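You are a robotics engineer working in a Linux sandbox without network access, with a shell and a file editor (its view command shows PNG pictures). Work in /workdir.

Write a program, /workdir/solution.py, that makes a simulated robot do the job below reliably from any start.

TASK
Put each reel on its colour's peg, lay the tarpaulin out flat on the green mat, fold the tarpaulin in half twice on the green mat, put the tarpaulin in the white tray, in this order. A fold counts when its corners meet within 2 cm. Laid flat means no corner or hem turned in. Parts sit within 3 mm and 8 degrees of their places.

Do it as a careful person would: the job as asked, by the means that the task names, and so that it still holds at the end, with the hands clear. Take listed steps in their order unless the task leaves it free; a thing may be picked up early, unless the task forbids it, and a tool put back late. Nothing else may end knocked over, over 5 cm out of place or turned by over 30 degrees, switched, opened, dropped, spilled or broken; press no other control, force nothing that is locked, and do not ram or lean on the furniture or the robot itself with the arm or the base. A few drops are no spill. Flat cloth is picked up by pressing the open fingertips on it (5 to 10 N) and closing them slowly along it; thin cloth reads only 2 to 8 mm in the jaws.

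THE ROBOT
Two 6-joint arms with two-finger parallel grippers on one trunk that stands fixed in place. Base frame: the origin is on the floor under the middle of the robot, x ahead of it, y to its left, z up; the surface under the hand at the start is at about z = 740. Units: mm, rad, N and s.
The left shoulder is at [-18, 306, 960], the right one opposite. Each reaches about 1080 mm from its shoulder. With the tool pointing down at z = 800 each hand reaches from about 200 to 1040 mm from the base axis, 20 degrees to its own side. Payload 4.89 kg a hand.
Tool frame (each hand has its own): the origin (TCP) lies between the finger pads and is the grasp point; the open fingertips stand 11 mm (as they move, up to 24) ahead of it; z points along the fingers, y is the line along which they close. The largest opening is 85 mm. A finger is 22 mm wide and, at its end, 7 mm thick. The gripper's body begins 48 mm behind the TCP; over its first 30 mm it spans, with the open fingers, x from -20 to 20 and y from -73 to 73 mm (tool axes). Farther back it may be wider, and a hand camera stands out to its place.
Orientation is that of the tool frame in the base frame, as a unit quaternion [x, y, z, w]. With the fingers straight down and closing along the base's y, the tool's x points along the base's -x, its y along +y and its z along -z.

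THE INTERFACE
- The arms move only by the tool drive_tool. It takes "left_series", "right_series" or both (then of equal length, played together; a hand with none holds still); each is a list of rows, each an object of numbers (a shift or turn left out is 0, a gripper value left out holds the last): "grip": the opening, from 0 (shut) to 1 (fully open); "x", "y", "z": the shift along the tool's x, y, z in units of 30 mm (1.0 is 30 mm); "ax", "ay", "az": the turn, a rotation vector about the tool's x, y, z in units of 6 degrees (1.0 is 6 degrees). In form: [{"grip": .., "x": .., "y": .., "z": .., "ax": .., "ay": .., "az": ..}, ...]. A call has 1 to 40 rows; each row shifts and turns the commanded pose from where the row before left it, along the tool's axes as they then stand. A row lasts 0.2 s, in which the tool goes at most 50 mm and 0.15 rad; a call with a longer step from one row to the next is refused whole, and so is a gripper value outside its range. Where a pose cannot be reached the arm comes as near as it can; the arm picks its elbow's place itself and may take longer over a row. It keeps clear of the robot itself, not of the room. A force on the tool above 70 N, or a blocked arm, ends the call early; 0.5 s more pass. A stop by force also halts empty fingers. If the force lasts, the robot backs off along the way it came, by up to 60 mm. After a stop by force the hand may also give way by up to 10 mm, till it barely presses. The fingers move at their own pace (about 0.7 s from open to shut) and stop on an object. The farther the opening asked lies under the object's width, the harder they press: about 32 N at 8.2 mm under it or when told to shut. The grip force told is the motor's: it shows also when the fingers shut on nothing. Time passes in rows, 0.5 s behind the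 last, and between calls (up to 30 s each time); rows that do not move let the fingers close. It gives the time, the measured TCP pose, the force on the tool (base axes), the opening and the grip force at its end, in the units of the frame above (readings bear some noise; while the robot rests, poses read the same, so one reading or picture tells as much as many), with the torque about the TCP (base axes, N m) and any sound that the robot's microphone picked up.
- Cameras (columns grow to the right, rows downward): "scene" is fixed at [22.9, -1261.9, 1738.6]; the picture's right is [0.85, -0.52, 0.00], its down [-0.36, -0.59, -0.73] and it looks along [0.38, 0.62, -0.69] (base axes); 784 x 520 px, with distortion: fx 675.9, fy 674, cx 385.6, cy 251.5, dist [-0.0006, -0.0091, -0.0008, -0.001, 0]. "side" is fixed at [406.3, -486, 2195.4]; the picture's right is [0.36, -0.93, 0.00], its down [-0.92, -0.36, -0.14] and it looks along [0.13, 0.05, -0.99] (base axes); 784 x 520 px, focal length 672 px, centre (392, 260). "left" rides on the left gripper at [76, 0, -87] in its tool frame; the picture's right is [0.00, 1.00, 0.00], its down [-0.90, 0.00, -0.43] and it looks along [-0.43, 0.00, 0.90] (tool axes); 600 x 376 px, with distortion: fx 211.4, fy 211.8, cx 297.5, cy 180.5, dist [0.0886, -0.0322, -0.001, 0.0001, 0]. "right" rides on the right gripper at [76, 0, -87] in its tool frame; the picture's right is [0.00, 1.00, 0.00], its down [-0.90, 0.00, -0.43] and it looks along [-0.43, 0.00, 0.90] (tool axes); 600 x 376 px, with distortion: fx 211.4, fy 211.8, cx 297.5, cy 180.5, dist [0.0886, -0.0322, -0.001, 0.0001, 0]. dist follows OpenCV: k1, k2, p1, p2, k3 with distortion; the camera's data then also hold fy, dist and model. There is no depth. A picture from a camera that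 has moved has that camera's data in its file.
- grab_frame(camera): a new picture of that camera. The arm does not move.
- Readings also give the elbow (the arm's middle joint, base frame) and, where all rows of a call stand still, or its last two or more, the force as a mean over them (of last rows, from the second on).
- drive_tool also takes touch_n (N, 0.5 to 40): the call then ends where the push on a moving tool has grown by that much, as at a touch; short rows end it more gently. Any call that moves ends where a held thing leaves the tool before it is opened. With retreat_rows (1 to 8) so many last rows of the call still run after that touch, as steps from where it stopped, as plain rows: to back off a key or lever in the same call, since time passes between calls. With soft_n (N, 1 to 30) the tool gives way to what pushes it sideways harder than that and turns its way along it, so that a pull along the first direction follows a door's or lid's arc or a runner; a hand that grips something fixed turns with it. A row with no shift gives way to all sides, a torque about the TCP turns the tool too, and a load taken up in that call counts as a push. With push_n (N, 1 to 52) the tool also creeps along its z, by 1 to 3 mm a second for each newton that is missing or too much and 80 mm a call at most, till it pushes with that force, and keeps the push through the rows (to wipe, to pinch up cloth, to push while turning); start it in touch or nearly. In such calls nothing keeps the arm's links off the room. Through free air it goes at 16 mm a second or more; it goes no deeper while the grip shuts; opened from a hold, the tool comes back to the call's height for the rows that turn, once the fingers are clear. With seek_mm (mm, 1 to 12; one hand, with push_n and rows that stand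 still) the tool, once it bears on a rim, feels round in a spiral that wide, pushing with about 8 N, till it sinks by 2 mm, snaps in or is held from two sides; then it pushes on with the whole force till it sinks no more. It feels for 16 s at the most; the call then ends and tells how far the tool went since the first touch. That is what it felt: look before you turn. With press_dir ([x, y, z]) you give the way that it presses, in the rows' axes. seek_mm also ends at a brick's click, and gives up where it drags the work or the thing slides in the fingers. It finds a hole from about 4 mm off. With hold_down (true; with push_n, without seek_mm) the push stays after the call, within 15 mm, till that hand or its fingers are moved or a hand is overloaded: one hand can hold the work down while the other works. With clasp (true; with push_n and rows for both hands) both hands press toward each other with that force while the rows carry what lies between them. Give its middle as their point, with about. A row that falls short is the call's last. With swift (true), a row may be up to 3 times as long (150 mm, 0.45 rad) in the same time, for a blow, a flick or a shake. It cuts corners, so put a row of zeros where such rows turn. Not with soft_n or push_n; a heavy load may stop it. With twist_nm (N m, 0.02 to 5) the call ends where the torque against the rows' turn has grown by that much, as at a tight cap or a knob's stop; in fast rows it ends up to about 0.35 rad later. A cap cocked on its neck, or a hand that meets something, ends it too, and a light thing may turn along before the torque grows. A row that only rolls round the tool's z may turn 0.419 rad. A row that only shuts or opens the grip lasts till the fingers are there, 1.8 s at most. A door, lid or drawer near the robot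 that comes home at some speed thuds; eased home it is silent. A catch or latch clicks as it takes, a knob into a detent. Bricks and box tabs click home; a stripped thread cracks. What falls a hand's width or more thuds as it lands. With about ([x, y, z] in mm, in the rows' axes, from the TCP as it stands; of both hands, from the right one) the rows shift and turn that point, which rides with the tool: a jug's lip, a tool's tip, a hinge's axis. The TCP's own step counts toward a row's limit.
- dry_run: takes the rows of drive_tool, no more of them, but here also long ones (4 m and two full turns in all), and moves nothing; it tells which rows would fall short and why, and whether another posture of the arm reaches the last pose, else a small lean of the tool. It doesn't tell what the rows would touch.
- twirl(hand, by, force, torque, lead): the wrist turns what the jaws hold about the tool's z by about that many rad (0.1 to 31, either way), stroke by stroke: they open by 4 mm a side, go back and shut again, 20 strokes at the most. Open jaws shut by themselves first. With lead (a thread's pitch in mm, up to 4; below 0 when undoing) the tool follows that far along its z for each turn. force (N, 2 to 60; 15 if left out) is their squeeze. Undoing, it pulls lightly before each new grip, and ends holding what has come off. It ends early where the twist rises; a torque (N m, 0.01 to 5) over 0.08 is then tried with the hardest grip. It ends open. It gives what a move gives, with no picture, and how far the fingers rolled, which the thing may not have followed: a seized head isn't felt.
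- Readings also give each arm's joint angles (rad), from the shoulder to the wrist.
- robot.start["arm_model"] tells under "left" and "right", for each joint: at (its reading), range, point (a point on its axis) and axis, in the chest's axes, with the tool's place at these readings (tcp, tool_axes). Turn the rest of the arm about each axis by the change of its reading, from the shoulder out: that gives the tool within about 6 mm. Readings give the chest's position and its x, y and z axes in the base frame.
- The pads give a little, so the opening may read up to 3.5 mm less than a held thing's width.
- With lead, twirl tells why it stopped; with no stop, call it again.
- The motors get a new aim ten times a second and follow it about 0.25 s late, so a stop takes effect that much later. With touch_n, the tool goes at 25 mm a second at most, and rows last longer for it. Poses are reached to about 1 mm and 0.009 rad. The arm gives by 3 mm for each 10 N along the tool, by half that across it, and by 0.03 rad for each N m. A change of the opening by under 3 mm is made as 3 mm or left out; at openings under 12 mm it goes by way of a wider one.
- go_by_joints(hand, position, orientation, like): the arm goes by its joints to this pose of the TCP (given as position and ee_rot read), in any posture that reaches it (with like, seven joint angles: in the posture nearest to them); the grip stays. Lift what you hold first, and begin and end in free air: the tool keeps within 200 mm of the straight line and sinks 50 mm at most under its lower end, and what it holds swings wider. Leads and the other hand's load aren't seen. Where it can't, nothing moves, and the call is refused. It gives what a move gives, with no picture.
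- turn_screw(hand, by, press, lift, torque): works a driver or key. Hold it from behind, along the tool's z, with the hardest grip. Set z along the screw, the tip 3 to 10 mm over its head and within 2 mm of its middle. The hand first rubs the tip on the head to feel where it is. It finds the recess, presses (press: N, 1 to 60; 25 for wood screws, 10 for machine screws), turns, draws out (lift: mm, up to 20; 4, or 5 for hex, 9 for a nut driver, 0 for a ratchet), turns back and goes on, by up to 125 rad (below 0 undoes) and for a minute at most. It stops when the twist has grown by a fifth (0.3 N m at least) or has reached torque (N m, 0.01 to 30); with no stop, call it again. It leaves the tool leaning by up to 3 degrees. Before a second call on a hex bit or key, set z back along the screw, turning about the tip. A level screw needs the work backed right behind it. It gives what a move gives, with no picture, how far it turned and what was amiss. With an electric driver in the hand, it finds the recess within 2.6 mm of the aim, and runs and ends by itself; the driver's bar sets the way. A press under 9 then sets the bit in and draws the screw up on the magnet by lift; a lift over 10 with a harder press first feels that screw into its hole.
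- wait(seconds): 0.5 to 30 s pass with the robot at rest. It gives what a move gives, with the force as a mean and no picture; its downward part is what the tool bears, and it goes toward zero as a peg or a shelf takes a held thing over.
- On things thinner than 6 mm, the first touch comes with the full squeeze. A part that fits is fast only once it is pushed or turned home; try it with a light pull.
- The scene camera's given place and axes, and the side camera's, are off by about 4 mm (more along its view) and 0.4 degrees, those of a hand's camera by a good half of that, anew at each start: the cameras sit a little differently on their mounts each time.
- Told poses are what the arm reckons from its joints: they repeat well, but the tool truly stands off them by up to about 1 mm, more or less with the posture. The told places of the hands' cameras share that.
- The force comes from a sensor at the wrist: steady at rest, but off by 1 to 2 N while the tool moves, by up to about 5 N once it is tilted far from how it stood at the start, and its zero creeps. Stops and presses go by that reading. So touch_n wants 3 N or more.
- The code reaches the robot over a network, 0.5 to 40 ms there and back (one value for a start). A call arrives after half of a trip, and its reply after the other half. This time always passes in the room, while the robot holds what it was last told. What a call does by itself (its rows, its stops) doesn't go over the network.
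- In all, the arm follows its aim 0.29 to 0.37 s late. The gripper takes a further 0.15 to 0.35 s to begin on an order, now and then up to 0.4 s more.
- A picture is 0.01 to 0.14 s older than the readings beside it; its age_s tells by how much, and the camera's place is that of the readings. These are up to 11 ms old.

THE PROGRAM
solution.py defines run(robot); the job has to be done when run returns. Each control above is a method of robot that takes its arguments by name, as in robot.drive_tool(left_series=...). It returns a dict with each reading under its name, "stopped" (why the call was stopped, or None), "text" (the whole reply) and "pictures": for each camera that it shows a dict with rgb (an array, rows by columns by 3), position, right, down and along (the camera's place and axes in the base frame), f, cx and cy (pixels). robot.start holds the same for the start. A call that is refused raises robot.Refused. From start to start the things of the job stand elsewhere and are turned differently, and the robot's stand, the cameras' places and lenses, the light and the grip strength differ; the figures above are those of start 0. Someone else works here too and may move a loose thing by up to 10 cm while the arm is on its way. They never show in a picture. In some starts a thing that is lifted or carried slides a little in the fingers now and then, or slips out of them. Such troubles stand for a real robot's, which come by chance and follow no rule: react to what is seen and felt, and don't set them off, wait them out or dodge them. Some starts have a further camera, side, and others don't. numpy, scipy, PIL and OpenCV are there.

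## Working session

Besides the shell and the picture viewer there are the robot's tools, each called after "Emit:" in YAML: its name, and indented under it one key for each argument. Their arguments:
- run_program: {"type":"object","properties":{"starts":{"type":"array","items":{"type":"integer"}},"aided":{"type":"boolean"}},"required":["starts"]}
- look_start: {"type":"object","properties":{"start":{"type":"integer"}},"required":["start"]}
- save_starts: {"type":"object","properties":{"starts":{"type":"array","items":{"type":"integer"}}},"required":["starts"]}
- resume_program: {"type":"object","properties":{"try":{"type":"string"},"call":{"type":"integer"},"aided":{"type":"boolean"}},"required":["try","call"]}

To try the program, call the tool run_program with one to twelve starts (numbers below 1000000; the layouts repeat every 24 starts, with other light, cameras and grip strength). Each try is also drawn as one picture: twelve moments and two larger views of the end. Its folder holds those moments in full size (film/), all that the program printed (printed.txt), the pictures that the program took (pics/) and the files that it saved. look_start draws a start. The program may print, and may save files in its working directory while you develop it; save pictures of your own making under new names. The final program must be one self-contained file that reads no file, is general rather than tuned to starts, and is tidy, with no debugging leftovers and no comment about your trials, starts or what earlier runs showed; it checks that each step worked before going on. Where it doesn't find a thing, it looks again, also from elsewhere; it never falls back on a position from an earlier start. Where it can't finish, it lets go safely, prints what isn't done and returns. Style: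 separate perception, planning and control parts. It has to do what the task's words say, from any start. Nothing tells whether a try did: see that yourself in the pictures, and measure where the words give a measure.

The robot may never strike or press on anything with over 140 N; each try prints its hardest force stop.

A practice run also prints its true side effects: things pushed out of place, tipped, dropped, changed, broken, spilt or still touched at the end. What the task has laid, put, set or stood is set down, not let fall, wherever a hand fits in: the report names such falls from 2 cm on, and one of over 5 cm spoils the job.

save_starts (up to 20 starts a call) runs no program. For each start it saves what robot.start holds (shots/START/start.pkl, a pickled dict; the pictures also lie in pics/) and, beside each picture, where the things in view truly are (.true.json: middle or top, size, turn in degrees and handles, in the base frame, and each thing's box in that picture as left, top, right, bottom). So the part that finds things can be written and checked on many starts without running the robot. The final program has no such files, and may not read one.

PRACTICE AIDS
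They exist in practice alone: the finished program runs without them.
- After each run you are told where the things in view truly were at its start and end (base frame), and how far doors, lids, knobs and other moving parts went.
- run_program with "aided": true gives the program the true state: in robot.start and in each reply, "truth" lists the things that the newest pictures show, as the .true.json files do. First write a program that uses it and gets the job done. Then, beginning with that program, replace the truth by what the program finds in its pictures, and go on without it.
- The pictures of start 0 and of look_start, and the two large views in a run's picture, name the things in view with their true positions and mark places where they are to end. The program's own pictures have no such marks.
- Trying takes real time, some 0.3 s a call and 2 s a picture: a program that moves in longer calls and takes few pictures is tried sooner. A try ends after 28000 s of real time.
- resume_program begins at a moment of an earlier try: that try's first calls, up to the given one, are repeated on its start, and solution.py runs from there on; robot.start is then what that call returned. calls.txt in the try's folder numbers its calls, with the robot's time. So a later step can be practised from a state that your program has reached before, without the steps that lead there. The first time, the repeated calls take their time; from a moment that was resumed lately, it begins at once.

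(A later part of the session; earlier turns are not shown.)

```bash
cd /workdir; S=330 python3 dev/sheets.py 4 380 16_1:-2,-1 16_4:-2,-1 16_7:-2,-1 16_22:-2,-1; sed -n '/^SHEET 0/,$p' runs/016_start4/log.txt | tail -60 | cut -c1-260
```

```text
SHEET 0 [[697.6 280.3] -0.8 [270.7 359.1]] exp [[694.8 286.9] -0.6 [270. 360.]] [[562, 105], [833, 96], [833, 456], [562, 464]] fill 0.996
TARP f0 [[833, 97, 743], [833, 458, 743], [562, 466, 744], [563, 106, 743]] top 745.0 open 1.0 {} MAX 0
  #104 t174.5 r303 15 rows {} ('l', [808.5, 279.5, 826.9], [-0.6, 0.6, 0.0], 41.9) ('r', [563.2, 282.0, 828.5], [-0.2, -0.1, 0.5], 41.6) 
  #105 t175.8 r306 3 rows {} ('l', [810.1, 278.6, 770.6], [-0.4, 0.3, 0.2], 41.9) ('r', [565.4, 281.2, 771.3], [-0.3, 0.0, 0.7], 41.6) 
  #106 t177.0 r311 3 rows {'push_n': 12.0} ('l', [810.2, 279.1, 765.3], [-4.5, 0.1, 14.6], 42.9) ('r', [566.5, 281.7, 766.1], [-2.6, -0.2, 11.6], 41.9) 
PRESS 42.0 12.0 {'l': (array([-4.5,  0.1, 14.6]), array([ 148., -161.,  -11.]), np.float64(1.0), 0), 'r': (array([-2.6, -0.2, 11.6]), array([92., 69.,  1.]), np.float64(1.8), 5)}
  #107 t187.2 r369 9 rows {'push_n': 12.0} ('l', [811.2, 279.8, 767.3], [-0.1, 2.3, 12.1], 2.3) ('r', [567.5, 282.4, 768.1], [-0.2, 1.3, 11.8], 6.9) 
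PINCH True {'left': (array([809.7, 279.2]), -1, array([0., 0.]), 2.3, array([ 1.7,  0.6, -0. ])), 'right': (array([566.7, 281.6]), -1, array([ 1., -0.]), 6.9, array([3.4, 1. , 0.8]))} dir -90.6 [-40.  176.5]
  #108 t189.1 r379 3 rows {} ('l', [810.3, 279.3, 810.6], [-0.8, 0.6, -1.3], 2.3) ('r', [566.6, 281.8, 809.1], [0.0, 0.1, -0.4], 2.3) 
  #109 t189.9 r382 1 rows {} ('l', [811.3, 279.8, 810.5], [-1.1, 0.7, -1.5], 2.3) ('r', [565.8, 281.5, 809.3], [0.4, 0.3, -0.1], 2.3) 
  #110 t190.7 r385 1 rows {} ('l', [812.3, 279.1, 810.6], [-3.0, 0.5, -1.0], 2.3) ('r', [565.2, 282.1, 809.3], [2.4, 0.3, -0.2], 2.3) 
TAUT 2.0 [-3.   0.5 -1. ] [ 2.4  0.3 -0.2]
  #111 grab left
  #112 grab right
TENT 0 seen [[-6.8, -7.1], [-7.9, 4.3]] true [[271.1, 150.7, 1.0], [263.5, -145.2, 1.0], [-7.6, -149.9, 2.0], [1.1, 148.0, 1.0]] span 244.6 open [2.3, 2.3]
  #113 t193.6 r399 11 rows {} ('l', [813.3, 320.2, 938.6], [-3.2, 0.0, 0.0], 2.3) ('r', [566.2, 321.8, 938.0], [2.3, -0.2, -0.1], 2.3) 
  #114 grab scene
TARP hang [[840, 321, 747], [830, 324, 752], [565, 328, 748], [570, 320, 749]] top 928.0 open 0.06 {'01': [10, -3, -5], '23': [-5, 8, -1]} MAX 11.6
  #115 t197.8 r422 18 rows {} ('l', [810.9, 89.7, 770.5], [-1.4, 1.3, -0.1], 2.3) ('r', [563.4, 94.8, 771.5], [2.3, 0.1, -0.2], 2.3) 
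  #116 grab scene
TARP down [[841, 266, 743], [831, 263, 745], [563, 272, 745], [571, 269, 743]] top 762.0 open 0.51 {'01': [10, 3, -2], '23': [-8, 3, 2]} MAX 10.6
  #117 t199.3 r430 1 rows {} ('l', [811.7, 91.2, 771.3], [1.2, 1.3, 1.5], 26.1) ('r', [563.3, 94.9, 771.8], [0.7, 0.9, 2.0], 26.4) 
  #118 t200.9 r435 5 rows {} ('l', [809.7, 57.8, 832.1], [0.9, 0.0, 0.3], 26.4) ('r', [556.1, 59.8, 830.6], [0.3, 0.4, -0.8], 26.4) 
  #119 t203.3 r439 9 rows {} ('r', [355.0, -134.3, 1040.3], [0.0, 0.3, -0.2], 84.8) 
  #120 t205.9 r443 9 rows {} ('l', [687.3, 172.8, 1051.7], [-0.6, -0.2, -0.8], 85.1) 
  #121 grab left
SHEET 1 [[696.9 176.7] -91.9 [182.1 278.3]] exp [[687.1 172.7] -90.6 [179.6 271. ]] [[563, 270], [553, 88], [830, 84], [842, 265]] fill 0.964
TARP f1 [[842, 267, 743], [832, 264, 745], [563, 271, 745], [571, 268, 743]] top 758.0 open 0.53 {'01': [10, 3, -2], '23': [-8, 3, 2]} MAX 10.6
  #122 t209.2 r449 12 rows {} ('l', [700.9, 244.6, 823.8], [-0.7, -0.2, -0.3], 66.3) ('r', [700.2, 117.4, 824.7], [-0.3, 0.1, -0.6], 66.0) 
  #123 t210.4 r453 3 rows {} ('l', [701.4, 244.3, 765.7], [0.1, -0.3, -0.3], 66.3) ('r', [699.7, 117.8, 767.3], [-0.3, -0.3, 0.7], 66.0) 
  #124 t212.2 r462 3 rows {'push_n': 15.0} ('l', [703.3, 244.0, 760.5], [-3.4, 0.5, 19.2], 67.7) ('r', [700.1, 118.7, 761.0], [-1.9, 0.1, 13.0], 67.3) 
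PRESS 66.0 15.0 {'l': (array([-3.4,  0.5, 19.2]), array([282.,  94., -30.]), np.float64(1.4), -4), 'r': (array([-1.9,  0.1, 13. ]), array([-105.,  192.,   34.]), np.float64(1.8), -7)}
  #125 t221.3 r508 9 rows {'push_n': 15.0} ('l', [704.0, 243.1, 768.8], [2.0, -2.6, 15.1], 7.6) ('r', [700.7, 119.1, 768.1], [-0.8, -0.4, 15.5], 4.0) 
PINCH True {'left': (array([701.8, 244.4]), -91, array([0., 0.]), 7.6, array([ 2.5, -1.4,  0.3])), 'right': (array([699.3, 119.2]), 89, array([0., 0.]), 4.0, array([ 1.7,  1.1, -0.3]))} dir 178.8 [-85.9  78.8]
  #126 t222.3 r515 2 rows {} ('l', [702.4, 243.9, 795.9], [-0.9, -0.8, -1.3], 5.0) ('r', [700.0, 118.4, 795.0], [0.1, 1.6, -0.4], 4.0) 
  #127 t223.2 r519 1 rows {} ('l', [702.0, 244.2, 797.0], [-0.3, -2.2, -1.5], 5.0) ('r', [700.2, 117.7, 795.2], [-0.4, 3.0, -0.6], 4.0) 
TAUT 1.0 [-0.3 -2.2 -1.5] [-0.4  3.  -0.6]
  #128 grab left
  #129 grab right
TENT 1 seen [[2.0, 2.3], [8.8, -18.3]] true [[157.3, -98.6, 1.0], [154.0, -81.6, 3.0], [155.9, 95.4, 4.0], [151.9, 90.3, 1.0]] span 125.2 open [5.0, 4.0]
  #130 t226.1 r538 11 rows {} ('l', [789.8, 242.3, 886.8], [-1.0, -1.4, -0.8], 5.0) ('r', [786.8, 115.9, 887.0], [-0.7, 2.8, -0.4], 4.0) 
  #131 grab scene
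TARP hang [[800, 272, 752], [798, 265, 765], [782, 272, 757], [792, 261, 755]] top 889.0 open 0.07 {'01': [2, 7, -13], '02': [18, 0, -5], '03': [8, 11, -3], '12': [16, -7, 8], '13': [6, 4, 10], '23': [-10, 11, 2]} MAX 19.2
  #132 t229.5 r560 14 rows {} ('l', [614.5, 245.7, 772.6], [0.7, -0.1, 0.1], 5.3) ('r', [610.7, 120.2, 772.7], [-0.9, 0.8, 0.3], 4.0) 
  #133 grab scene
TARP down [[738, 273, 747], [724, 267, 748], [725, 275, 743], [730, 264, 745]] top 774.0 open 0.25 {'01': [14, 6, -1], '02': [13, -2, 4], '03': [8, 9, 2], '12': [-1, -8, 5], '13': [-6, 3, 3], '23': [-5, 11, -2]} MAX 15.3
  #134 t230.8 r567 1 rows {} ('l', [614.3, 245.6, 771.6], [0.7, 0.6, -0.9], 26.1) ('r', [610.9, 120.1, 772.0], [-0.4, 0.1, 0.1], 25.7) 
  #135 t232.4 r572 5 rows {} ('l', [579.7, 246.4, 833.7], [1.3, 0.3, -1.1], 26.1) ('r', [575.9, 116.8, 833.1], [-0.3, -0.1, -1.2], 26.1) 
  #136 t235.6 r574 12 rows {} ('r', [343.0, -124.1, 1038.8], [-0.2, 0.1, -0.5], 84.8) 
  #137 t238.7 r578 12 rows {} ('l', [687.0, 181.5, 902.5], [-1.0, 0.8, -0.3], 85.1) 
  #138 grab left
SHEET 2 [[668.3 183.8] 178.8 [142.2 181.2]] exp [[658.7 182.6] 178.8 [139.7 181.2]] [[740, 270], [596, 279], [599, 97], [739, 89]] fill 0.983
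TARP f2 [[739, 272, 747], [725, 266, 748], [726, 273, 743], [732, 262, 745]] top 766.0 open 0.27 {'01': [14, 6, -1], '02': [13, -1, 4], '03': [7, 10, 2], '12': [-1, -7, 5], '13': [-7, 4, 3], '23': [-6, 11, -2]} MAX 15.3
PRINT Done.
  #139 t241.2 r581 9 rows {} ('l', [443.7, 276.0, 1039.5], [-0.4, -0.4, -1.0], 85.1) 
  #140 t242.0 r582 1 rows {} ('r', [343.9, -123.6, 1040.0], [-0.6, 0.3, -0.1], 84.8) 
END 18:01:47 242.0
```

View /workdir/dev/o.jpg

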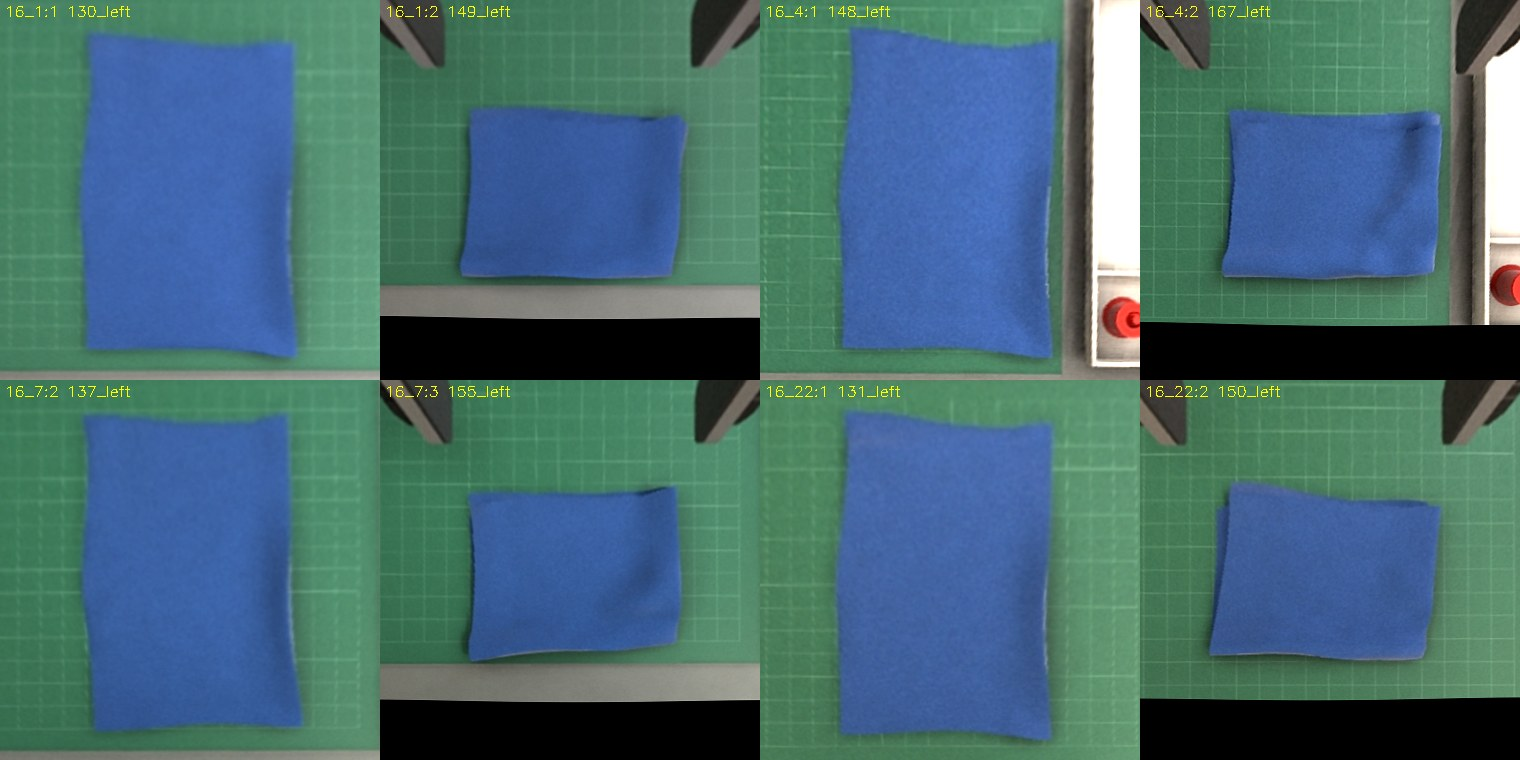

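```bash
cd /workdir; for i in 3 4 5 6 7 8 9 10; do echo "## e$i"; cat dev/e$i.py | cut -c1-200; done
```

```text
## e3
def run(robot):
    b = Bot(robot)
    L, Rr = b.left, b.right
    Rg = tool_axes(math.pi/2)
    P = np.array([712, 505, 0.])
    b.move(L, P + 790*UP, Rg, grip=0.7)
    b.snap('above', ('left',))
    b.move(L, P + 768*UP, Rg)
    b.move(L, P + 750*UP, Rg, touch_n=4)
    b.snap('touch', ('left',))
    b.drive({'left': [dict()]*2 + [dict(grip=g) for g in np.linspace(0.65, 0, 12)] + [dict()]*2}, push_n=7)
    log(L.opening, b.state['left_grasp_force'])
    b.snap('pinched', ('left', 'scene'))
    b.move(L, L.p + 15*UP)
    b.snap('lift', ('left', 'scene'))
    b.move(L, L.p + [0, -150, 0], step=20)
    b.snap('drag', ('left', 'scene'))
    b.move(L, L.p + [0, -150, 0], step=20)
    b.snap('drag', ('left', 'scene'))
    b.move(L, L.p, tool_axes(math.pi/2 - 0.6), turn=0.06)
    b.snap('twist', ('left', 'scene'))
    b.move(L, L.p - 12*UP)
    b.drive({'left': [dict(grip=0.7)]})
    b.move(L, L.p + 100*UP)
    b.snap('released', ('left', 'scene'))
## e4
def run(robot):
    b = Bot(robot)
    L, Rr = b.left, b.right
    M = np.array([710, 290, 742.])
    w = 30
    A = np.array([554, 186, 0.]); B = np.array([868, 164, 0.])
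    pa = A + [18, 24, 0]; pb = B + [-16, 24, 0]
    R0 = tool_axes(0)
    both(b, [dict(left=(pb + 830*UP, R0), right=(pa + 900*UP, R0)), dict(left=(pb + 770*UP, R0), right=(pa + 770*UP, R0))], grip=w/85)
    b.snap('above', ('left', 'right'))
    rows = [dict()]*2
    b.drive({'left': rows, 'right': rows}, push_n=7)
    rows = [dict(grip=0.17), dict(grip=0)]
    b.drive({'left': rows, 'right': rows}, push_n=7)
    b.snap('pinched', ('left', 'right'))
    c0 = (pa + pb)/2; a0 = math.atan2(*(pb - pa)[1::-1]); d0 = np.linalg.norm(pb - pa)
    def pair(c, a, d, z):
        pl = np.array([*c[:2], z]) + heading(a)*d/2; pr = np.array([*c[:2], z]) - heading(a)*d/2
        return dict(left=(pl, reach_axes('left', pl, a - a0)), right=(pr, reach_axes('right', pr, a - a0)))
    both(b, [pair(c0, a0, d0, 800), pair(c0, a0, 326, 850), pair(c0 + [0, 60, 0], a0, 326, 1040)], step=30)
    b.snap('lifted', ('scene', 'side'))
    c1 = M + [150, 0, 0]
    both(b, [pair((c0 + [0, 60, 0])*(1-t) + c1*t, a0*(1-t) + math.pi/2*t, 326, 1040) for t in np.linspace(0, 1, 8)[1:]], step=30)
    b.snap('turned', ('scene', 'left'))
    way = [pair(M + [u, 0, 0], math.pi/2, 326, z) for u, z in [(130, 1010), (90, 960), (30, 900), (-40, 830), (-90, 790), (-110, 775)]]
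    both(b, way, step=20)
    b.snap('laid', ('scene', 'left', 'right'))
    rows = [dict(grip=0.5)]
    b.drive({'left': rows, 'right': rows})
    b.snap('open', ('left', 'right'))
    both(b, [dict(left=(L.p + 100*UP, L.R), right=(Rr.p + 100*UP, Rr.R))], step=25)
    b.snap('released', ('left', 'right', 'scene', 'side'))
## e5
def run(robot):
    b = Bot(robot)
    L, Rr = b.left, b.right
    M = np.array([710, 290, 0.])
    P = np.array([843, 500, 0.])
    yaw = math.pi/2
    b.move(L, P + 790*UP, tool_axes(yaw), grip=0.8)
    b.move(L, P + 762*UP, tool_axes(yaw))
    b.drive({'left': [dict()]*2}, push_n=5)
    b.snap('pressed', ('left',))
    def slide(pts):
        z = L.p[2]
        b.path(L, [(np.array([x, y, z]), tool_axes(yaw + math.radians(a))) for x, y, a in pts], step=15, push_n=5)
    slide([(843, 420, 0)])
    b.snap('s1', ('scene',))
    slide([(825, 340, -15), (780, 260, -35)])
    b.snap('s2', ('scene',))
    slide([(700, 190, -65), (605, 160, -90)])
    b.snap('s3', ('scene',))
    b.move(L, L.p + 150*UP)
    b.snap('s4', ('scene', 'left'))
## e6
def run(robot):
    b = Bot(robot)
    L, Rr = b.left, b.right
    c = b.snap('start')
    c[:, 2] = 0
    E0 = (c[1] + c[2])/2; E1 = (c[0] + c[3])/2
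    d = unit(E1 - E0); yaw = math.atan2(d[1], d[0]) + math.pi/2
    w = 45
    pinch(b, L, E0 + d*(w/2 + 10), tool_axes(yaw), w, shift=-w/2)
    b.snap('pinched', ('left', 'scene'))
    def go(pts):
        b.path(L, [(E0 + d*s + (743 + h)*UP - leaned(yaw, -d*a)[:, 2]*24, leaned(yaw, -d*a)) for s, h, a in pts], step=20)
    go([(70, 50, 0), (130, 120, 0)])
    b.snap('a', ('left', 'scene'))
    go([(180, 145, 0.1), (240, 115, 0.3)])
    b.snap('b', ('left', 'scene'))
    go([(290, 60, 0.5), (312, 25, 0.6)])
    b.snap('c', ('left', 'scene'))
    b.drive({'left': [dict(grip=0.5)]})
    b.snap('open', ('left', 'scene'))
    b.move(L, L.p + d*60 + 60*UP, step=20)
    b.snap('away', ('left', 'scene'))
    b.move(L, [680, 220, 950], tool_axes(0), grip=1)
    b.snap('end', ('left', 'scene'))
## e7
def run(robot):
    b = Bot(robot)
    L, Rr = b.left, b.right
    c = b.snap('start')
    c[:, 2] = 0
    N = (c[2] + c[3])/2; F = (c[0] + c[1])/2
    e = unit(F - N); yaw = math.atan2(e[1], e[0]); d = np.cross(UP, e)
    b.move(L, [*(F - e*20)[:2], 900], tool_axes(yaw))
    pl, pr = F - e*22, N + e*22
    RL, RR = leaned(yaw, e*0), leaned(yaw, e*0.15)
    pinch2(b, dict(left=(pl, RL), right=(pr, RR)), 50, high=150)
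    b.snap('pinched', ('left', 'right', 'scene'))
    def go(pts):
        both(b, [tips(dict(left=(pl + d*s + (743 + h)*UP, leaned(yaw, -d*a)), right=(pr + d*s + (743 + h)*UP, leaned(yaw, e*.15 - d*a)))) for s, h, a in pts], step=20)
    go([(0, 80, 0)])
    b.snap('a', ('left', 'scene'))
    go([(0, 140, 0), (60, 185, 0)])
    b.snap('b', ('left', 'scene'))
    go([(60, 160, 0), (30, 130, 0)])
    b.snap('c', ('left', 'scene'))
    go([(-70, 45, 0), (-125, 8, -0.0)])
    b.snap('d', ('left', 'scene'))
    b.drive({k: [dict(grip=0.4)] for k in ('left', 'right')})
    b.snap('open', ('left', 'scene'))
    go([(-140, 70, 0)])
    both(b, [dict(left=(np.array([700, 250, 950]), tool_axes(0)), right=(np.array([500, -200, 950]), tool_axes(0)))], grip=1)
    b.snap('end', ('left', 'scene'))
## e8
def run(robot):
    b = Bot(robot)
    L, Rr = b.left, b.right
    c = b.snap('start')
    c[:, 2] = 0
    F = (c[0] + c[1])/2; N = (c[2] + c[3])/2
    d = unit(F - N); e = np.cross(UP, d); yaw = math.atan2(d[1], d[0])
    m = (F + N)/2
    pl, pr = m - e*15, m - e*155
    def RL(a=0): return leaned(yaw - math.pi/2, -e*0.2 + d*a)
    def RR(a=0): return leaned(yaw + math.pi/2, e*0.2 + d*a)
    pinch2(b, dict(left=(pl, RL()), right=(pr, RR())), 50, z=745, high=150, n=2)
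    b.snap('pinched', ('left', 'right', 'scene'))
    def go(pts):
        both(b, [tips(dict(left=(pl + d*s + (743 + h)*UP, RL(a)), right=(pr + d*s + (743 + h)*UP, RR(a)))) for s, h, a in pts], step=20)
    go([(0, 70, 0)])
    b.snap('a', ('left', 'right', 'scene'))
    go([(0, 110, 0), (50, 140, 0)])
    b.snap('b', ('left', 'scene'))
    go([(50, 120, 0), (25, 95, 0)])
    go([(-50, 35, 0), (-85, 10, -0.0)])
    b.snap('d', ('left', 'right', 'scene'))
    b.drive({k: [dict(grip=0.4)] for k in ('left', 'right')})
    go([(-100, 70, 0)])
    both(b, [dict(left=(np.array([700, 400, 900]), tool_axes(-math.pi/2)), right=(np.array([500, -200, 950]), tool_axes(0)))], grip=1)
    b.move(L, [700, 230, 880], tool_axes(0, -0.4))
    b.snap('end', ('left', 'scene'))
## e9
def run(robot):
    b = Bot(robot)
    L, Rr = b.left, b.right
    c = b.snap('start')
    m, d = mirror_line(c[[0, 3]], c[[1, 2]])
    e = np.cross(d, UP); yaw = math.atan2(e[1], e[0])
    log('line', m, d)
    pl, pr = m + e*112, m - e*112
    b.move(L, [*pl[:2], 900], tool_axes(yaw))
    pinch2(b, dict(left=(pl, leaned(yaw, e*0)), right=(pr, leaned(yaw, e*0.1))), 60, high=150, n=2)
    b.snap('pinched')
    def go(pts, step=20):
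        both(b, [tips(dict(left=(pl + d*s + (743 + h)*UP, leaned(yaw, e*0)), right=(pr + d*s + (743 + h)*UP, leaned(yaw, e*.1)))) for s, h in pts], step=step)
        log('grip', b.state['left_grasp_force'], b.state['right_grasp_force'])
    go([(0, 80)])
    b.snap('a')
    go([(0, 165), (70, 170)])
    b.snap('b', ('left', 'right'))
    go([(60, 155), (0, 125), (-130, 8)])
    b.snap('d')
    b.drive({k: [dict(grip=0.4)] for k in ('left', 'right')})
    go([(-150, 70)])
    both(b, [dict(left=(np.array([760, 330, 900]), tool_axes(0)), right=(np.array([560, 50, 900]), tool_axes(0)))], grip=1)
    c = b.snap('fold1', ('left', 'scene'))
    gaps(c, 'fold1')
    m, d = mirror_line(c[[2, 3]], c[[0, 1]])
    e = np.cross(UP, d); yaw = math.atan2(d[1], d[0])
    pl, pr = m - e*18, m - e*152
    def RL(a=0): return leaned(yaw - math.pi/2, -e*0.12 + d*a)
    def RR(a=0): return leaned(yaw + math.pi/2, e*0.12 + d*a)
    pinch2(b, dict(left=(pl, RL()), right=(pr, RR())), 65, z=744, high=150, n=2)
    b.snap('pinched', ('left', 'right'))
    def go(pts):
        both(b, [tips(dict(left=(pl + d*s + (743 + h)*UP, RL()), right=(pr + d*s + (743 + h)*UP, RR()))) for s, h in pts], step=20)
        log('grip', b.state['left_grasp_force'], b.state['right_grasp_force'])
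    go([(0, 60)])
    b.snap('a', ('left',))
    go([(0, 125), (80, 135)])
    b.snap('b', ('left', 'right'))
    go([(70, 120), (0, 85), (-85, 10)])
    b.snap('d', ('left',))
    b.drive({k: [dict(grip=0.4)] for k in ('left', 'right')})
    go([(-105, 70)])
    both(b, [dict(left=(np.array([700, 400, 900]), tool_axes(-math.pi/2)), right=(np.array([500, -200, 950]), tool_axes(0)))], grip=1)
    b.move(L, [720, 230, 880], tool_axes(0, -0.4))
    gaps(b.snap('fold2', ('left', 'scene')), 'fold2')
## e10
def run(robot):
    b = Bot(robot)
    L, Rr = b.left, b.right
    c = b.snap('start')
    R = tool_axes(0)
    b.move(Rr, [450, -250, 950], tool_axes(0))
    def drag(P, dv, push=None, z=None):
        P = np.array([P[0], P[1], 742 + 24.2])
        b.path(L, [(P + 40*UP, R), (P + 7*UP, R)], grip=0)
        kw = {}
        if push:
            b.drive({'left': [dict()]*5}, push_n=push); kw = dict(push_n=push)
        else:
            b.move(L, P + (z - 742)*UP, step=3)
        log('DRAG', dv, push, z, 'tip', L.p[2] - 24.2, L.F)
        b.move(L, L.p + [dv[0], dv[1], 0], step=5, **kw)
        log('   tip', L.p[2] - 24.2, L.F)
        b.move(L, L.p + 40*UP)
        c = b.snap('after')
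        gaps(c, '')
    drag((770, 300), (12, 0), z=745.5)
    drag((770, 300), (12, 0), z=744.5)
    drag((770, 300), (12, 0), z=743.5)
    drag((770, 300), (12, 0), push=1.5)
    drag((770, 300), (12, 0), push=4)
    drag((770, 300), (0, 12), push=2)
    drag((770, 300), (-12, -12), push=12)
```

```bash
cd /workdir; for r in 008 012; do ls runs/${r}_*; cat runs/${r}_*/log.txt 2>/dev/null | cut -c1-220 | head -60; cat runs/${r}_*/printed.txt | cut -c1-220 | head -50; done
```

```text
calls.txt
film
film.png
log.txt
pics
printed.txt
solution.py
  [grab scene start real 1.6s]
TARP start [690.0, 298.0, 743.0] [[848.0, 126.0, 743.0], [809.0, 485.0, 743.0], [540.0, 463.0, 744.0], [579.0, 108.0, 743.0]] top 745.0 open 1.0 {}
  [drive 10 rows {} real 5.2s clock 83.3]  ('left', [678.4, 441.9, 768.8], [0.4, 0.7, -0.9], 45.2)
  [drive 2 rows {'push_n': 7} real 4.8s clock 84.3]  ('left', [678.4, 442.0, 765.0], [-1.4, -0.4, 5.2], 45.5)
  [drive 3 rows {'push_n': 7} real 10.9s clock 86.1]  ('left', [682.0, 419.1, 767.8], [1.6, 0.3, 8.6], 7.3)
pinch opening 7.3
  [grab left pinched real 4.9s]
  [grab scene pinched real 2.1s]
TARP pinched [689.0, 294.0, 744.0] [[848.0, 126.0, 743.0], [775.0, 479.0, 743.0], [562.0, 466.0, 743.0], [579.0, 107.0, 743.0]] top 764.0 open 0.94 {}
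  [drive 8 rows {} real 12.8s clock 88.4]  ('left', [687.8, 345.5, 882.5], [0.3, 0.6, -1.4], 2.3)
  [grab left a real 1.5s]
  [grab scene a real 1.9s]
TARP a [694.0, 274.0, 779.0] [[848.0, 129.0, 743.0], [693.0, 402.0, 790.0], [685.0, 395.0, 781.0], [578.0, 122.0, 743.0]] top 872.0 open 0.63 {}
  [drive 8 rows {} real 16.4s clock 90.7]  ('left', [702.1, 227.9, 880.9], [-0.5, 0.7, -0.2], 2.3)
  [grab left b real 1.6s]
  [grab scene b real 2.3s]
TARP b [701.0, 231.0, 779.0] [[849.0, 129.0, 743.0], [717.0, 319.0, 819.0], [697.0, 298.0, 797.0], [579.0, 125.0, 743.0]] top 873.0 open 0.45 {}
  [drive 7 rows {} real 15.5s clock 92.7]  ('left', [709.0, 151.0, 787.9], [0.3, 1.5, -0.5], 2.3)
  [grab left c real 1.5s]
  [grab scene c real 1.8s]
TARP c [703.0, 208.0, 752.0] [[849.0, 129.0, 743.0], [768.0, 232.0, 747.0], [672.0, 251.0, 769.0], [578.0, 125.0, 743.0]] top 790.0 open 0.42 {}
  [drive 1 rows {} real 8.1s clock 94.2]  ('left', [709.1, 151.0, 787.9], [0.8, 1.5, -0.4], 42.2)
  [grab left open real 1.5s]
  [grab scene open real 1.7s]
TARP open [704.0, 206.0, 750.0] [[848.0, 129.0, 743.0], [781.0, 231.0, 750.0], [673.0, 248.0, 770.0], [578.0, 125.0, 743.0]] top 783.0 open 0.42 {}
  [drive 5 rows {} real 4.6s clock 95.8]  ('left', [715.3, 91.6, 847.6], [-0.1, 0.1, -0.8], 42.2)
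  [grab left away real 1.4s]
  [grab scene away real 2.0s]
TARP away [704.0, 206.0, 750.0] [[848.0, 129.0, 743.0], [781.0, 231.0, 750.0], [673.0, 248.0, 769.0], [578.0, 125.0, 743.0]] top 783.0 open 0.42 {}
  [drive 6 rows {} real 3.4s clock 97.9]  ('left', [679.4, 219.6, 950.4], [0.1, 0.0, -1.3], 84.8)
  [grab left end real 1.4s]
  [grab scene end real 1.9s]
TARP end [704.0, 206.0, 750.0] [[848.0, 129.0, 743.0], [781.0, 231.0, 750.0], [673.0, 248.0, 769.0], [578.0, 125.0, 743.0]] top 783.0 open 0.42 {}
calls.txt
film
film.png
log.txt
pics
printed.txt
solution.py
  [grab scene start real 1.4s]
TARP start [691.0, 244.0, 744.0] [[832.0, 342.0, 743.0], [811.0, 343.0, 743.0], [543.0, 312.0, 745.0], [563.0, 319.0, 743.0]] top 758.0 open 0.53 {}
  [drive 2 rows {} real 1.3s clock 112.6]  ('right', [449.8, -249.5, 949.0], [0.1, 1.0, -0.3], 85.1)
  [drive 6 rows {} real 2.8s clock 114.4]  ('left', [769.7, 300.4, 773.2], [-1.1, 0.8, -0.6], 0.0)
  [drive 2 rows {} real 2.4s clock 115.4]  ('left', [770.2, 299.5, 770.4], [-0.9, 0.7, -0.3], 0.0)
DRAG (12, 0) None 745.5 tip 746.1999999999999 [-0.9  0.7 -0.3]
  [drive 3 rows {} real 2.6s clock 116.7]  ('left', [781.7, 300.0, 769.4], [-0.6, 0.9, -0.4], 0.0)
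   tip 745.1999999999999 [-0.6  0.9 -0.4]
  [drive 1 rows {} real 1.0s clock 117.5]  ('left', [781.9, 300.5, 809.8], [-0.6, 0.3, -0.7], 0.0)
  [grab scene after real 2.2s]
TARP after [691.0, 244.0, 744.0] [[832.0, 342.0, 743.0], [811.0, 343.0, 743.0], [543.0, 312.0, 745.0], [563.0, 319.0, 743.0]] top 758.0 open 0.53 {}
GAPS  {'01': [21.0, -1.0, 0.0], '23': [-20.0, -7.0, 2.0]}
  [drive 2 rows {} real 1.4s clock 118.5]  ('left', [770.3, 299.0, 773.4], [-0.5, 0.7, -0.2], 0.0)
  [drive 2 rows {} real 1.8s clock 119.6]  ('left', [770.1, 300.5, 768.9], [-0.4, 0.9, -0.7], 0.0)
DRAG (12, 0) None 744.5 tip 744.6999999999999 [-0.4  0.9 -0.7]
  [drive 3 rows {} real 3.4s clock 120.8]  ('left', [781.8, 300.5, 768.1], [-1.2, 0.7, -0.4], 0.0)
   tip 743.9 [-1.2  0.7 -0.4]
  [drive 1 rows {} real 1.8s clock 121.6]  ('left', [782.0, 300.4, 808.4], [-0.3, 0.7, -0.4], 0.0)
  [grab scene after real 1.6s]
TARP after [693.0, 244.0, 744.0] [[834.0, 342.0, 743.0], [813.0, 343.0, 743.0], [544.0, 313.0, 745.0], [565.0, 321.0, 743.0]] top 758.0 open 0.53 {}
GAPS  {'01': [21.0, -1.0, 0.0], '23': [-21.0, -8.0, 2.0]}
  [drive 2 rows {} real 1.6s clock 122.7]  ('left', [769.3, 300.0, 773.3], [0.1, 0.3, 0.3], 0.0)
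  [drive 2 rows {} real 3.2s clock 123.7]  ('left', [770.1, 300.0, 768.2], [-0.8, 0.7, 0.0], 0.0)
DRAG (12, 0) None 743.5 tip 744.0 [-0.8  0.7  0. ]
  [drive 3 rows {} real 5.1s clock 124.9]  ('left', [782.3, 299.8, 768.2], [-1.7, 0.2, -0.1], 0.0)
   tip 744.0 [-1.7  0.2 -0.1]
  [drive 1 rows {} real 2.2s clock 125.7]  ('left', [782.7, 299.8, 807.8], [-0.7, 0.2, -0.8], 0.0)
  [grab scene after real 1.6s]
TARP after [699.0, 246.0, 744.0] [[843.0, 341.0, 743.0], [822.0, 342.0, 743.0], [553.0, 318.0, 745.0], [573.0, 325.0, 743.0]] top 758.0 open 0.53 {}
GAPS  {'01': [21.0, -1.0, 0.0], '23': [-20.0, -7.0, 2.0]}
  [drive 2 rows {} real 2.1s clock 126.8]  ('left', [769.6, 300.4, 773.5], [-0.8, 0.2, -0.2], 0.0)
  [drive 5 rows {'push_n': 1.5} real 4.6s clock 128.4]  ('left', [769.7, 300.2, 769.3], [-0.1, 0.3, 0.1], 0.0)
DRAG (12, 0) 1.5 None tip 745.0999999999999 [-0.1  0.3  0.1]
  [drive 3 rows {'push_n': 1.5} real 4.0s clock 129.6]  ('left', [781.2, 299.8, 767.7], [-1.6, 0.9, 1.0], 0.0)
   tip 743.5 [-1.6  0.9  1. ]
  [drive 1 rows {} real 2.7s clock 130.4]  ('left', [781.1, 300.1, 807.7], [-0.6, 0.4, -0.8], 0.0)
  [grab scene after real 1.8s]
TARP after [701.0, 246.0, 744.0] [[845.0, 340.0, 743.0], [825.0, 342.0, 743.0], [555.0, 320.0, 745.0], [576.0, 326.0, 743.0]] top 758.0 open 0.52 {}
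GAPS  {'01': [20.0, -2.0, 0.0], '23': [-21.0, -6.0, 2.0]}
  [drive 2 rows {} real 2.2s clock 131.5]  ('left', [770.9, 300.0, 773.5], [-0.2, 0.2, -0.9], 0.0)
  [drive 5 rows {'push_n': 4} real 4.9s clock 133.1]  ('left', [770.8, 300.0, 767.7], [-1.3, 0.5, 4.8], 0.0)
DRAG (12, 0) 4 None tip 743.5 [-1.3  0.5  4.8]
  [drive 3 rows {'push_n': 4} real 3.7s clock 134.3]  ('left', [782.2, 299.9, 767.5], [-2.6, 0.7, 4.5], 0.0)
   tip 743.3 [-2.6  0.7  4.5]
  [drive 1 rows {} real 1.8s clock 135.2]  ('left', [782.4, 300.2, 805.4], [-0.8, 0.5, -1.1], 0.0)
  [grab scene after real 1.7s]
TARP after [711.0, 247.0, 744.0] [[857.0, 338.0, 743.0], [836.0, 341.0, 743.0], [567.0, 324.0, 745.0], [587.0, 331.0, 743.0]] top 758.0 open 0.53 {}
GAPS  {'01': [21.0, -3.0, 0.0], '23': [-20.0, -7.0, 2.0]}
  [drive 2 rows {} real 2.1s clock 136.2]  ('left', [769.9, 299.9, 773.3], [-0.2, 0.3, -0.3], 0.0)
  [drive 5 rows {'push_n': 2} real 4.7s clock 137.8]  ('left', [770.2, 300.0, 769.0], [-0.5, -0.1, 0.2], 0.0)
DRAG (0, 12) 2 None tip 744.8 [-0.5 -0.1  0.2]
  [drive 3 rows {'push_n': 2} real 4.6s clock 139.1]  ('left', [770.1, 312.0, 767.7], [-0.4, -1.2, 1.4], 0.0)
   tip 743.5 [-0.4 -1.2  1.4]
  [drive 1 rows {} real 2.8s clock 139.9]  ('left', [770.2, 312.0, 806.7], [-0.4, 0.5, -0.6], 0.0)
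  [grab scene after real 1.7s]
TARP after [713.0, 256.0, 744.0] [[856.0, 350.0, 743.0], [835.0, 352.0, 743.0], [566.0, 328.0, 745.0], [586.0, 335.0, 743.0]] top 758.0 open 0.53 {}
GAPS  {'01': [21.0, -2.0, 0.0], '23': [-20.0, -7.0, 2.0]}
  [drive 2 rows {} real 1.2s clock 140.9]  ('left', [769.7, 299.9, 773.5], [-0.8, 0.3, -0.1], 0.0)
  [drive 5 rows {'push_n': 12} real 6.6s clock 142.5]  ('left', [770.3, 299.8, 767.3], [-1.2, -0.5, 12.0], 0.0)
DRAG (-12, -12) 12 None tip 743.0999999999999 [-1.2 -0.5 12. ]
```

```bash
cd /workdir; grep -E "^(SURVEY|CALIB)" runs/016_start4/log.txt | cut -c1-330; ls shots | tr '\n' ' '; for s in 1 3 4 7 18 22; do echo -n "$s: "; grep -B1 "^SHEET 1" runs/016_start$s/log.txt | head -2 | tr '\n' ' '; echo; done; cat dev/mo.py dev/crop.py; ls runs/016_start4/pics | tail -12; ls runs/016_start4/film
```

```text
CALIB right [-0.1  0.  -0.5  0.6 -1.  -0.3] {'black': array([ 590. , -117.5]), 'green': array([590. , -68.5]), 'yellow': array([589.9, -19.5]), 'red': array([589.9,  29.5])}
CALIB left [-0.   2.7  0.7 -0.1 -1.6  3.1] {'black': array([ 589.7, -118.9]), 'green': array([589.7, -69.8]), 'yellow': array([589.8, -20.7]), 'red': array([589.8,  28.3])}
SURVEY mat [[706.9 286.9] -0.6 [330. 410.]] limit 411 bay [[749.  -45.7] -0.3 [240. 198.]] tray [[711.  -45.5] -0.3 [330. 210.]] {'red': array([799.1, 201.7]), 'black': array([627.9, 279.9]), 'yellow': array([724.8, 209.1]), 'green': array([841.1,  99.3])}
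0 1 10 11 12 13 14 15 16 17 18 19 2 20 21 22 23 3 4 5 6 7 8 9 1:   #106 grab left SHEET 1 [[741.7 161.2] -90.9 [181.1 274.9]] exp [[734.8 157.4] -89.0 [178.4 270. ]] [[608, 252], [600, 70], [875, 72], [883, 251]] fill 0.975 
3:   #107 grab left SHEET 1 [[694.5 161.4] -89.9 [180.4 275. ]] exp [[690.5 157.3] -88.3 [178.7 269.9]] [[559, 251], [555, 68], [831, 75], [833, 252]] fill 0.976 
4:   #121 grab left SHEET 1 [[696.9 176.7] -91.9 [182.1 278.3]] exp [[687.1 172.7] -90.6 [179.6 271. ]] [[563, 270], [553, 88], [830, 84], [842, 265]] fill 0.964 
7:   #112 grab left SHEET 1 [[746.8 145.7] -88.1 [180.  276.3]] exp [[736.8 141.4] -87.3 [177.  270.7]] [[607, 231], [610, 49], [886, 63], [884, 241]] fill 0.974 
18:   #107 grab left SHEET 1 [[693.2 114.2] -90.0 [181.1 276.8]] exp [[688.9 107.1] -88.7 [179.8 270.6]] [[556, 203], [553, 21], [828, 27], [835, 206]] fill 0.967 
22:   #106 grab left SHEET 1 [[655.8 161.6] -91.2 [180.4 277. ]] exp [[647.9 156.8] -90.1 [178.7 271. ]] [[520, 253], [515, 73], [790, 70], [799, 250]] fill 0.967 
import sys,cv2,numpy as np,glob,os
# usage: mo.py out cols scale files...
out,cols,sc=sys.argv[1],int(sys.argv[2]),float(sys.argv[3])
ims=[]
for f in sys.argv[4:]:
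    im=cv2.imread(f); im=cv2.resize(im,None,fx=sc,fy=sc,interpolation=cv2.INTER_AREA if sc<1 else cv2.INTER_CUBIC)
    cv2.putText(im,os.path.basename(f)[:-4],(4,16),0,0.55,(0,255,255),1); ims.append(im)
H=max(i.shape[0] for i in ims);W=max(i.shape[1] for i in ims)
rows=-(-len(ims)//cols)
o=np.zeros((H*rows,W*cols,3),np.uint8)
for k,i in enumerate(ims): o[k//cols*H:k//cols*H+i.shape[0],k%cols*W:k%cols*W+i.shape[1]]=i
cv2.imwrite(out,o,[1,92] if out.endswith('jpg') else [])
import sys,glob,os,cv2,numpy as np
sys.path.insert(0,'/workdir/dev')
from cam0 import load
# crop.py run cols size x y [names]: hand pictures whole; fixed cameras cropped round the point
r=sorted(glob.glob(f'/workdir/runs/{sys.argv[1]}*'))[-1]; cols=int(sys.argv[2]); W=int(sys.argv[3]); P=np.array([float(sys.argv[4]),float(sys.argv[5]),770])
fs=sorted(glob.glob(r+'/pics/*.png'))
if len(sys.argv)>6:
    lo,hi=map(int,sys.argv[6].split('-')); fs=[f for f in fs if lo<=int(os.path.basename(f).split('_')[0])<=hi]
if len(sys.argv)>7: fs=[f for f in fs if any(k in os.path.basename(f) for k in sys.argv[7].split(','))]
H=W*3//4; ims=[]
for f in fs:
    v=load(f); im=v.rgb[:,:,::-1]
    if 'sce' in f or 'side' in f:
        u=v.project(P[None])[0]; s=v.fx/np.linalg.norm(v.c-P)*620/W
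    else: u=np.array([300,188]); s=500/W
    im=cv2.warpAffine(im,np.array([[s,0,u[0]-s*W/2],[0,s,u[1]-s*H/2]]),(W,H),flags=cv2.WARP_INVERSE_MAP|cv2.INTER_CUBIC)
    im=cv2.convertScaleAbs(im,alpha=1.4)
    cv2.putText(im,os.path.basename(f)[:-4],(4,16),0,0.5,(0,255,255),1); ims.append(im)
while len(ims)%cols: ims.append(np.zeros_like(ims[0]))
cv2.imwrite('/workdir/dev/o.jpg',np.vstack([np.hstack(ims[i:i+cols]) for i in range(0,len(ims),cols)]),[1,90])
148_left.json
148_left.png
157_left.json
157_left.png
158_right.json
158_right.png
160_scene.json
160_scene.png
162_scene.json
162_scene.png
167_left.json
167_left.png
00_0s.png
01_17s.png
02_37s.png
03_63s.png
04_80s.png
05_99s.png
06_117s.png
07_140s.png
08_166s.png
09_198s.png
10_226s.png
11_242s.png
```

```bash
cd /workdir; python3 - <<'E'
import cv2,numpy as np,glob
ims=[cv2.imread(glob.glob(f'shots/{s}/pics/*scene.png')[0]) for s in (0,4,11,7)]
cv2.imwrite('dev/o.jpg',np.vstack([np.hstack(ims[:2]),np.hstack(ims[2:])]))
E
```

```text
(no output)
```

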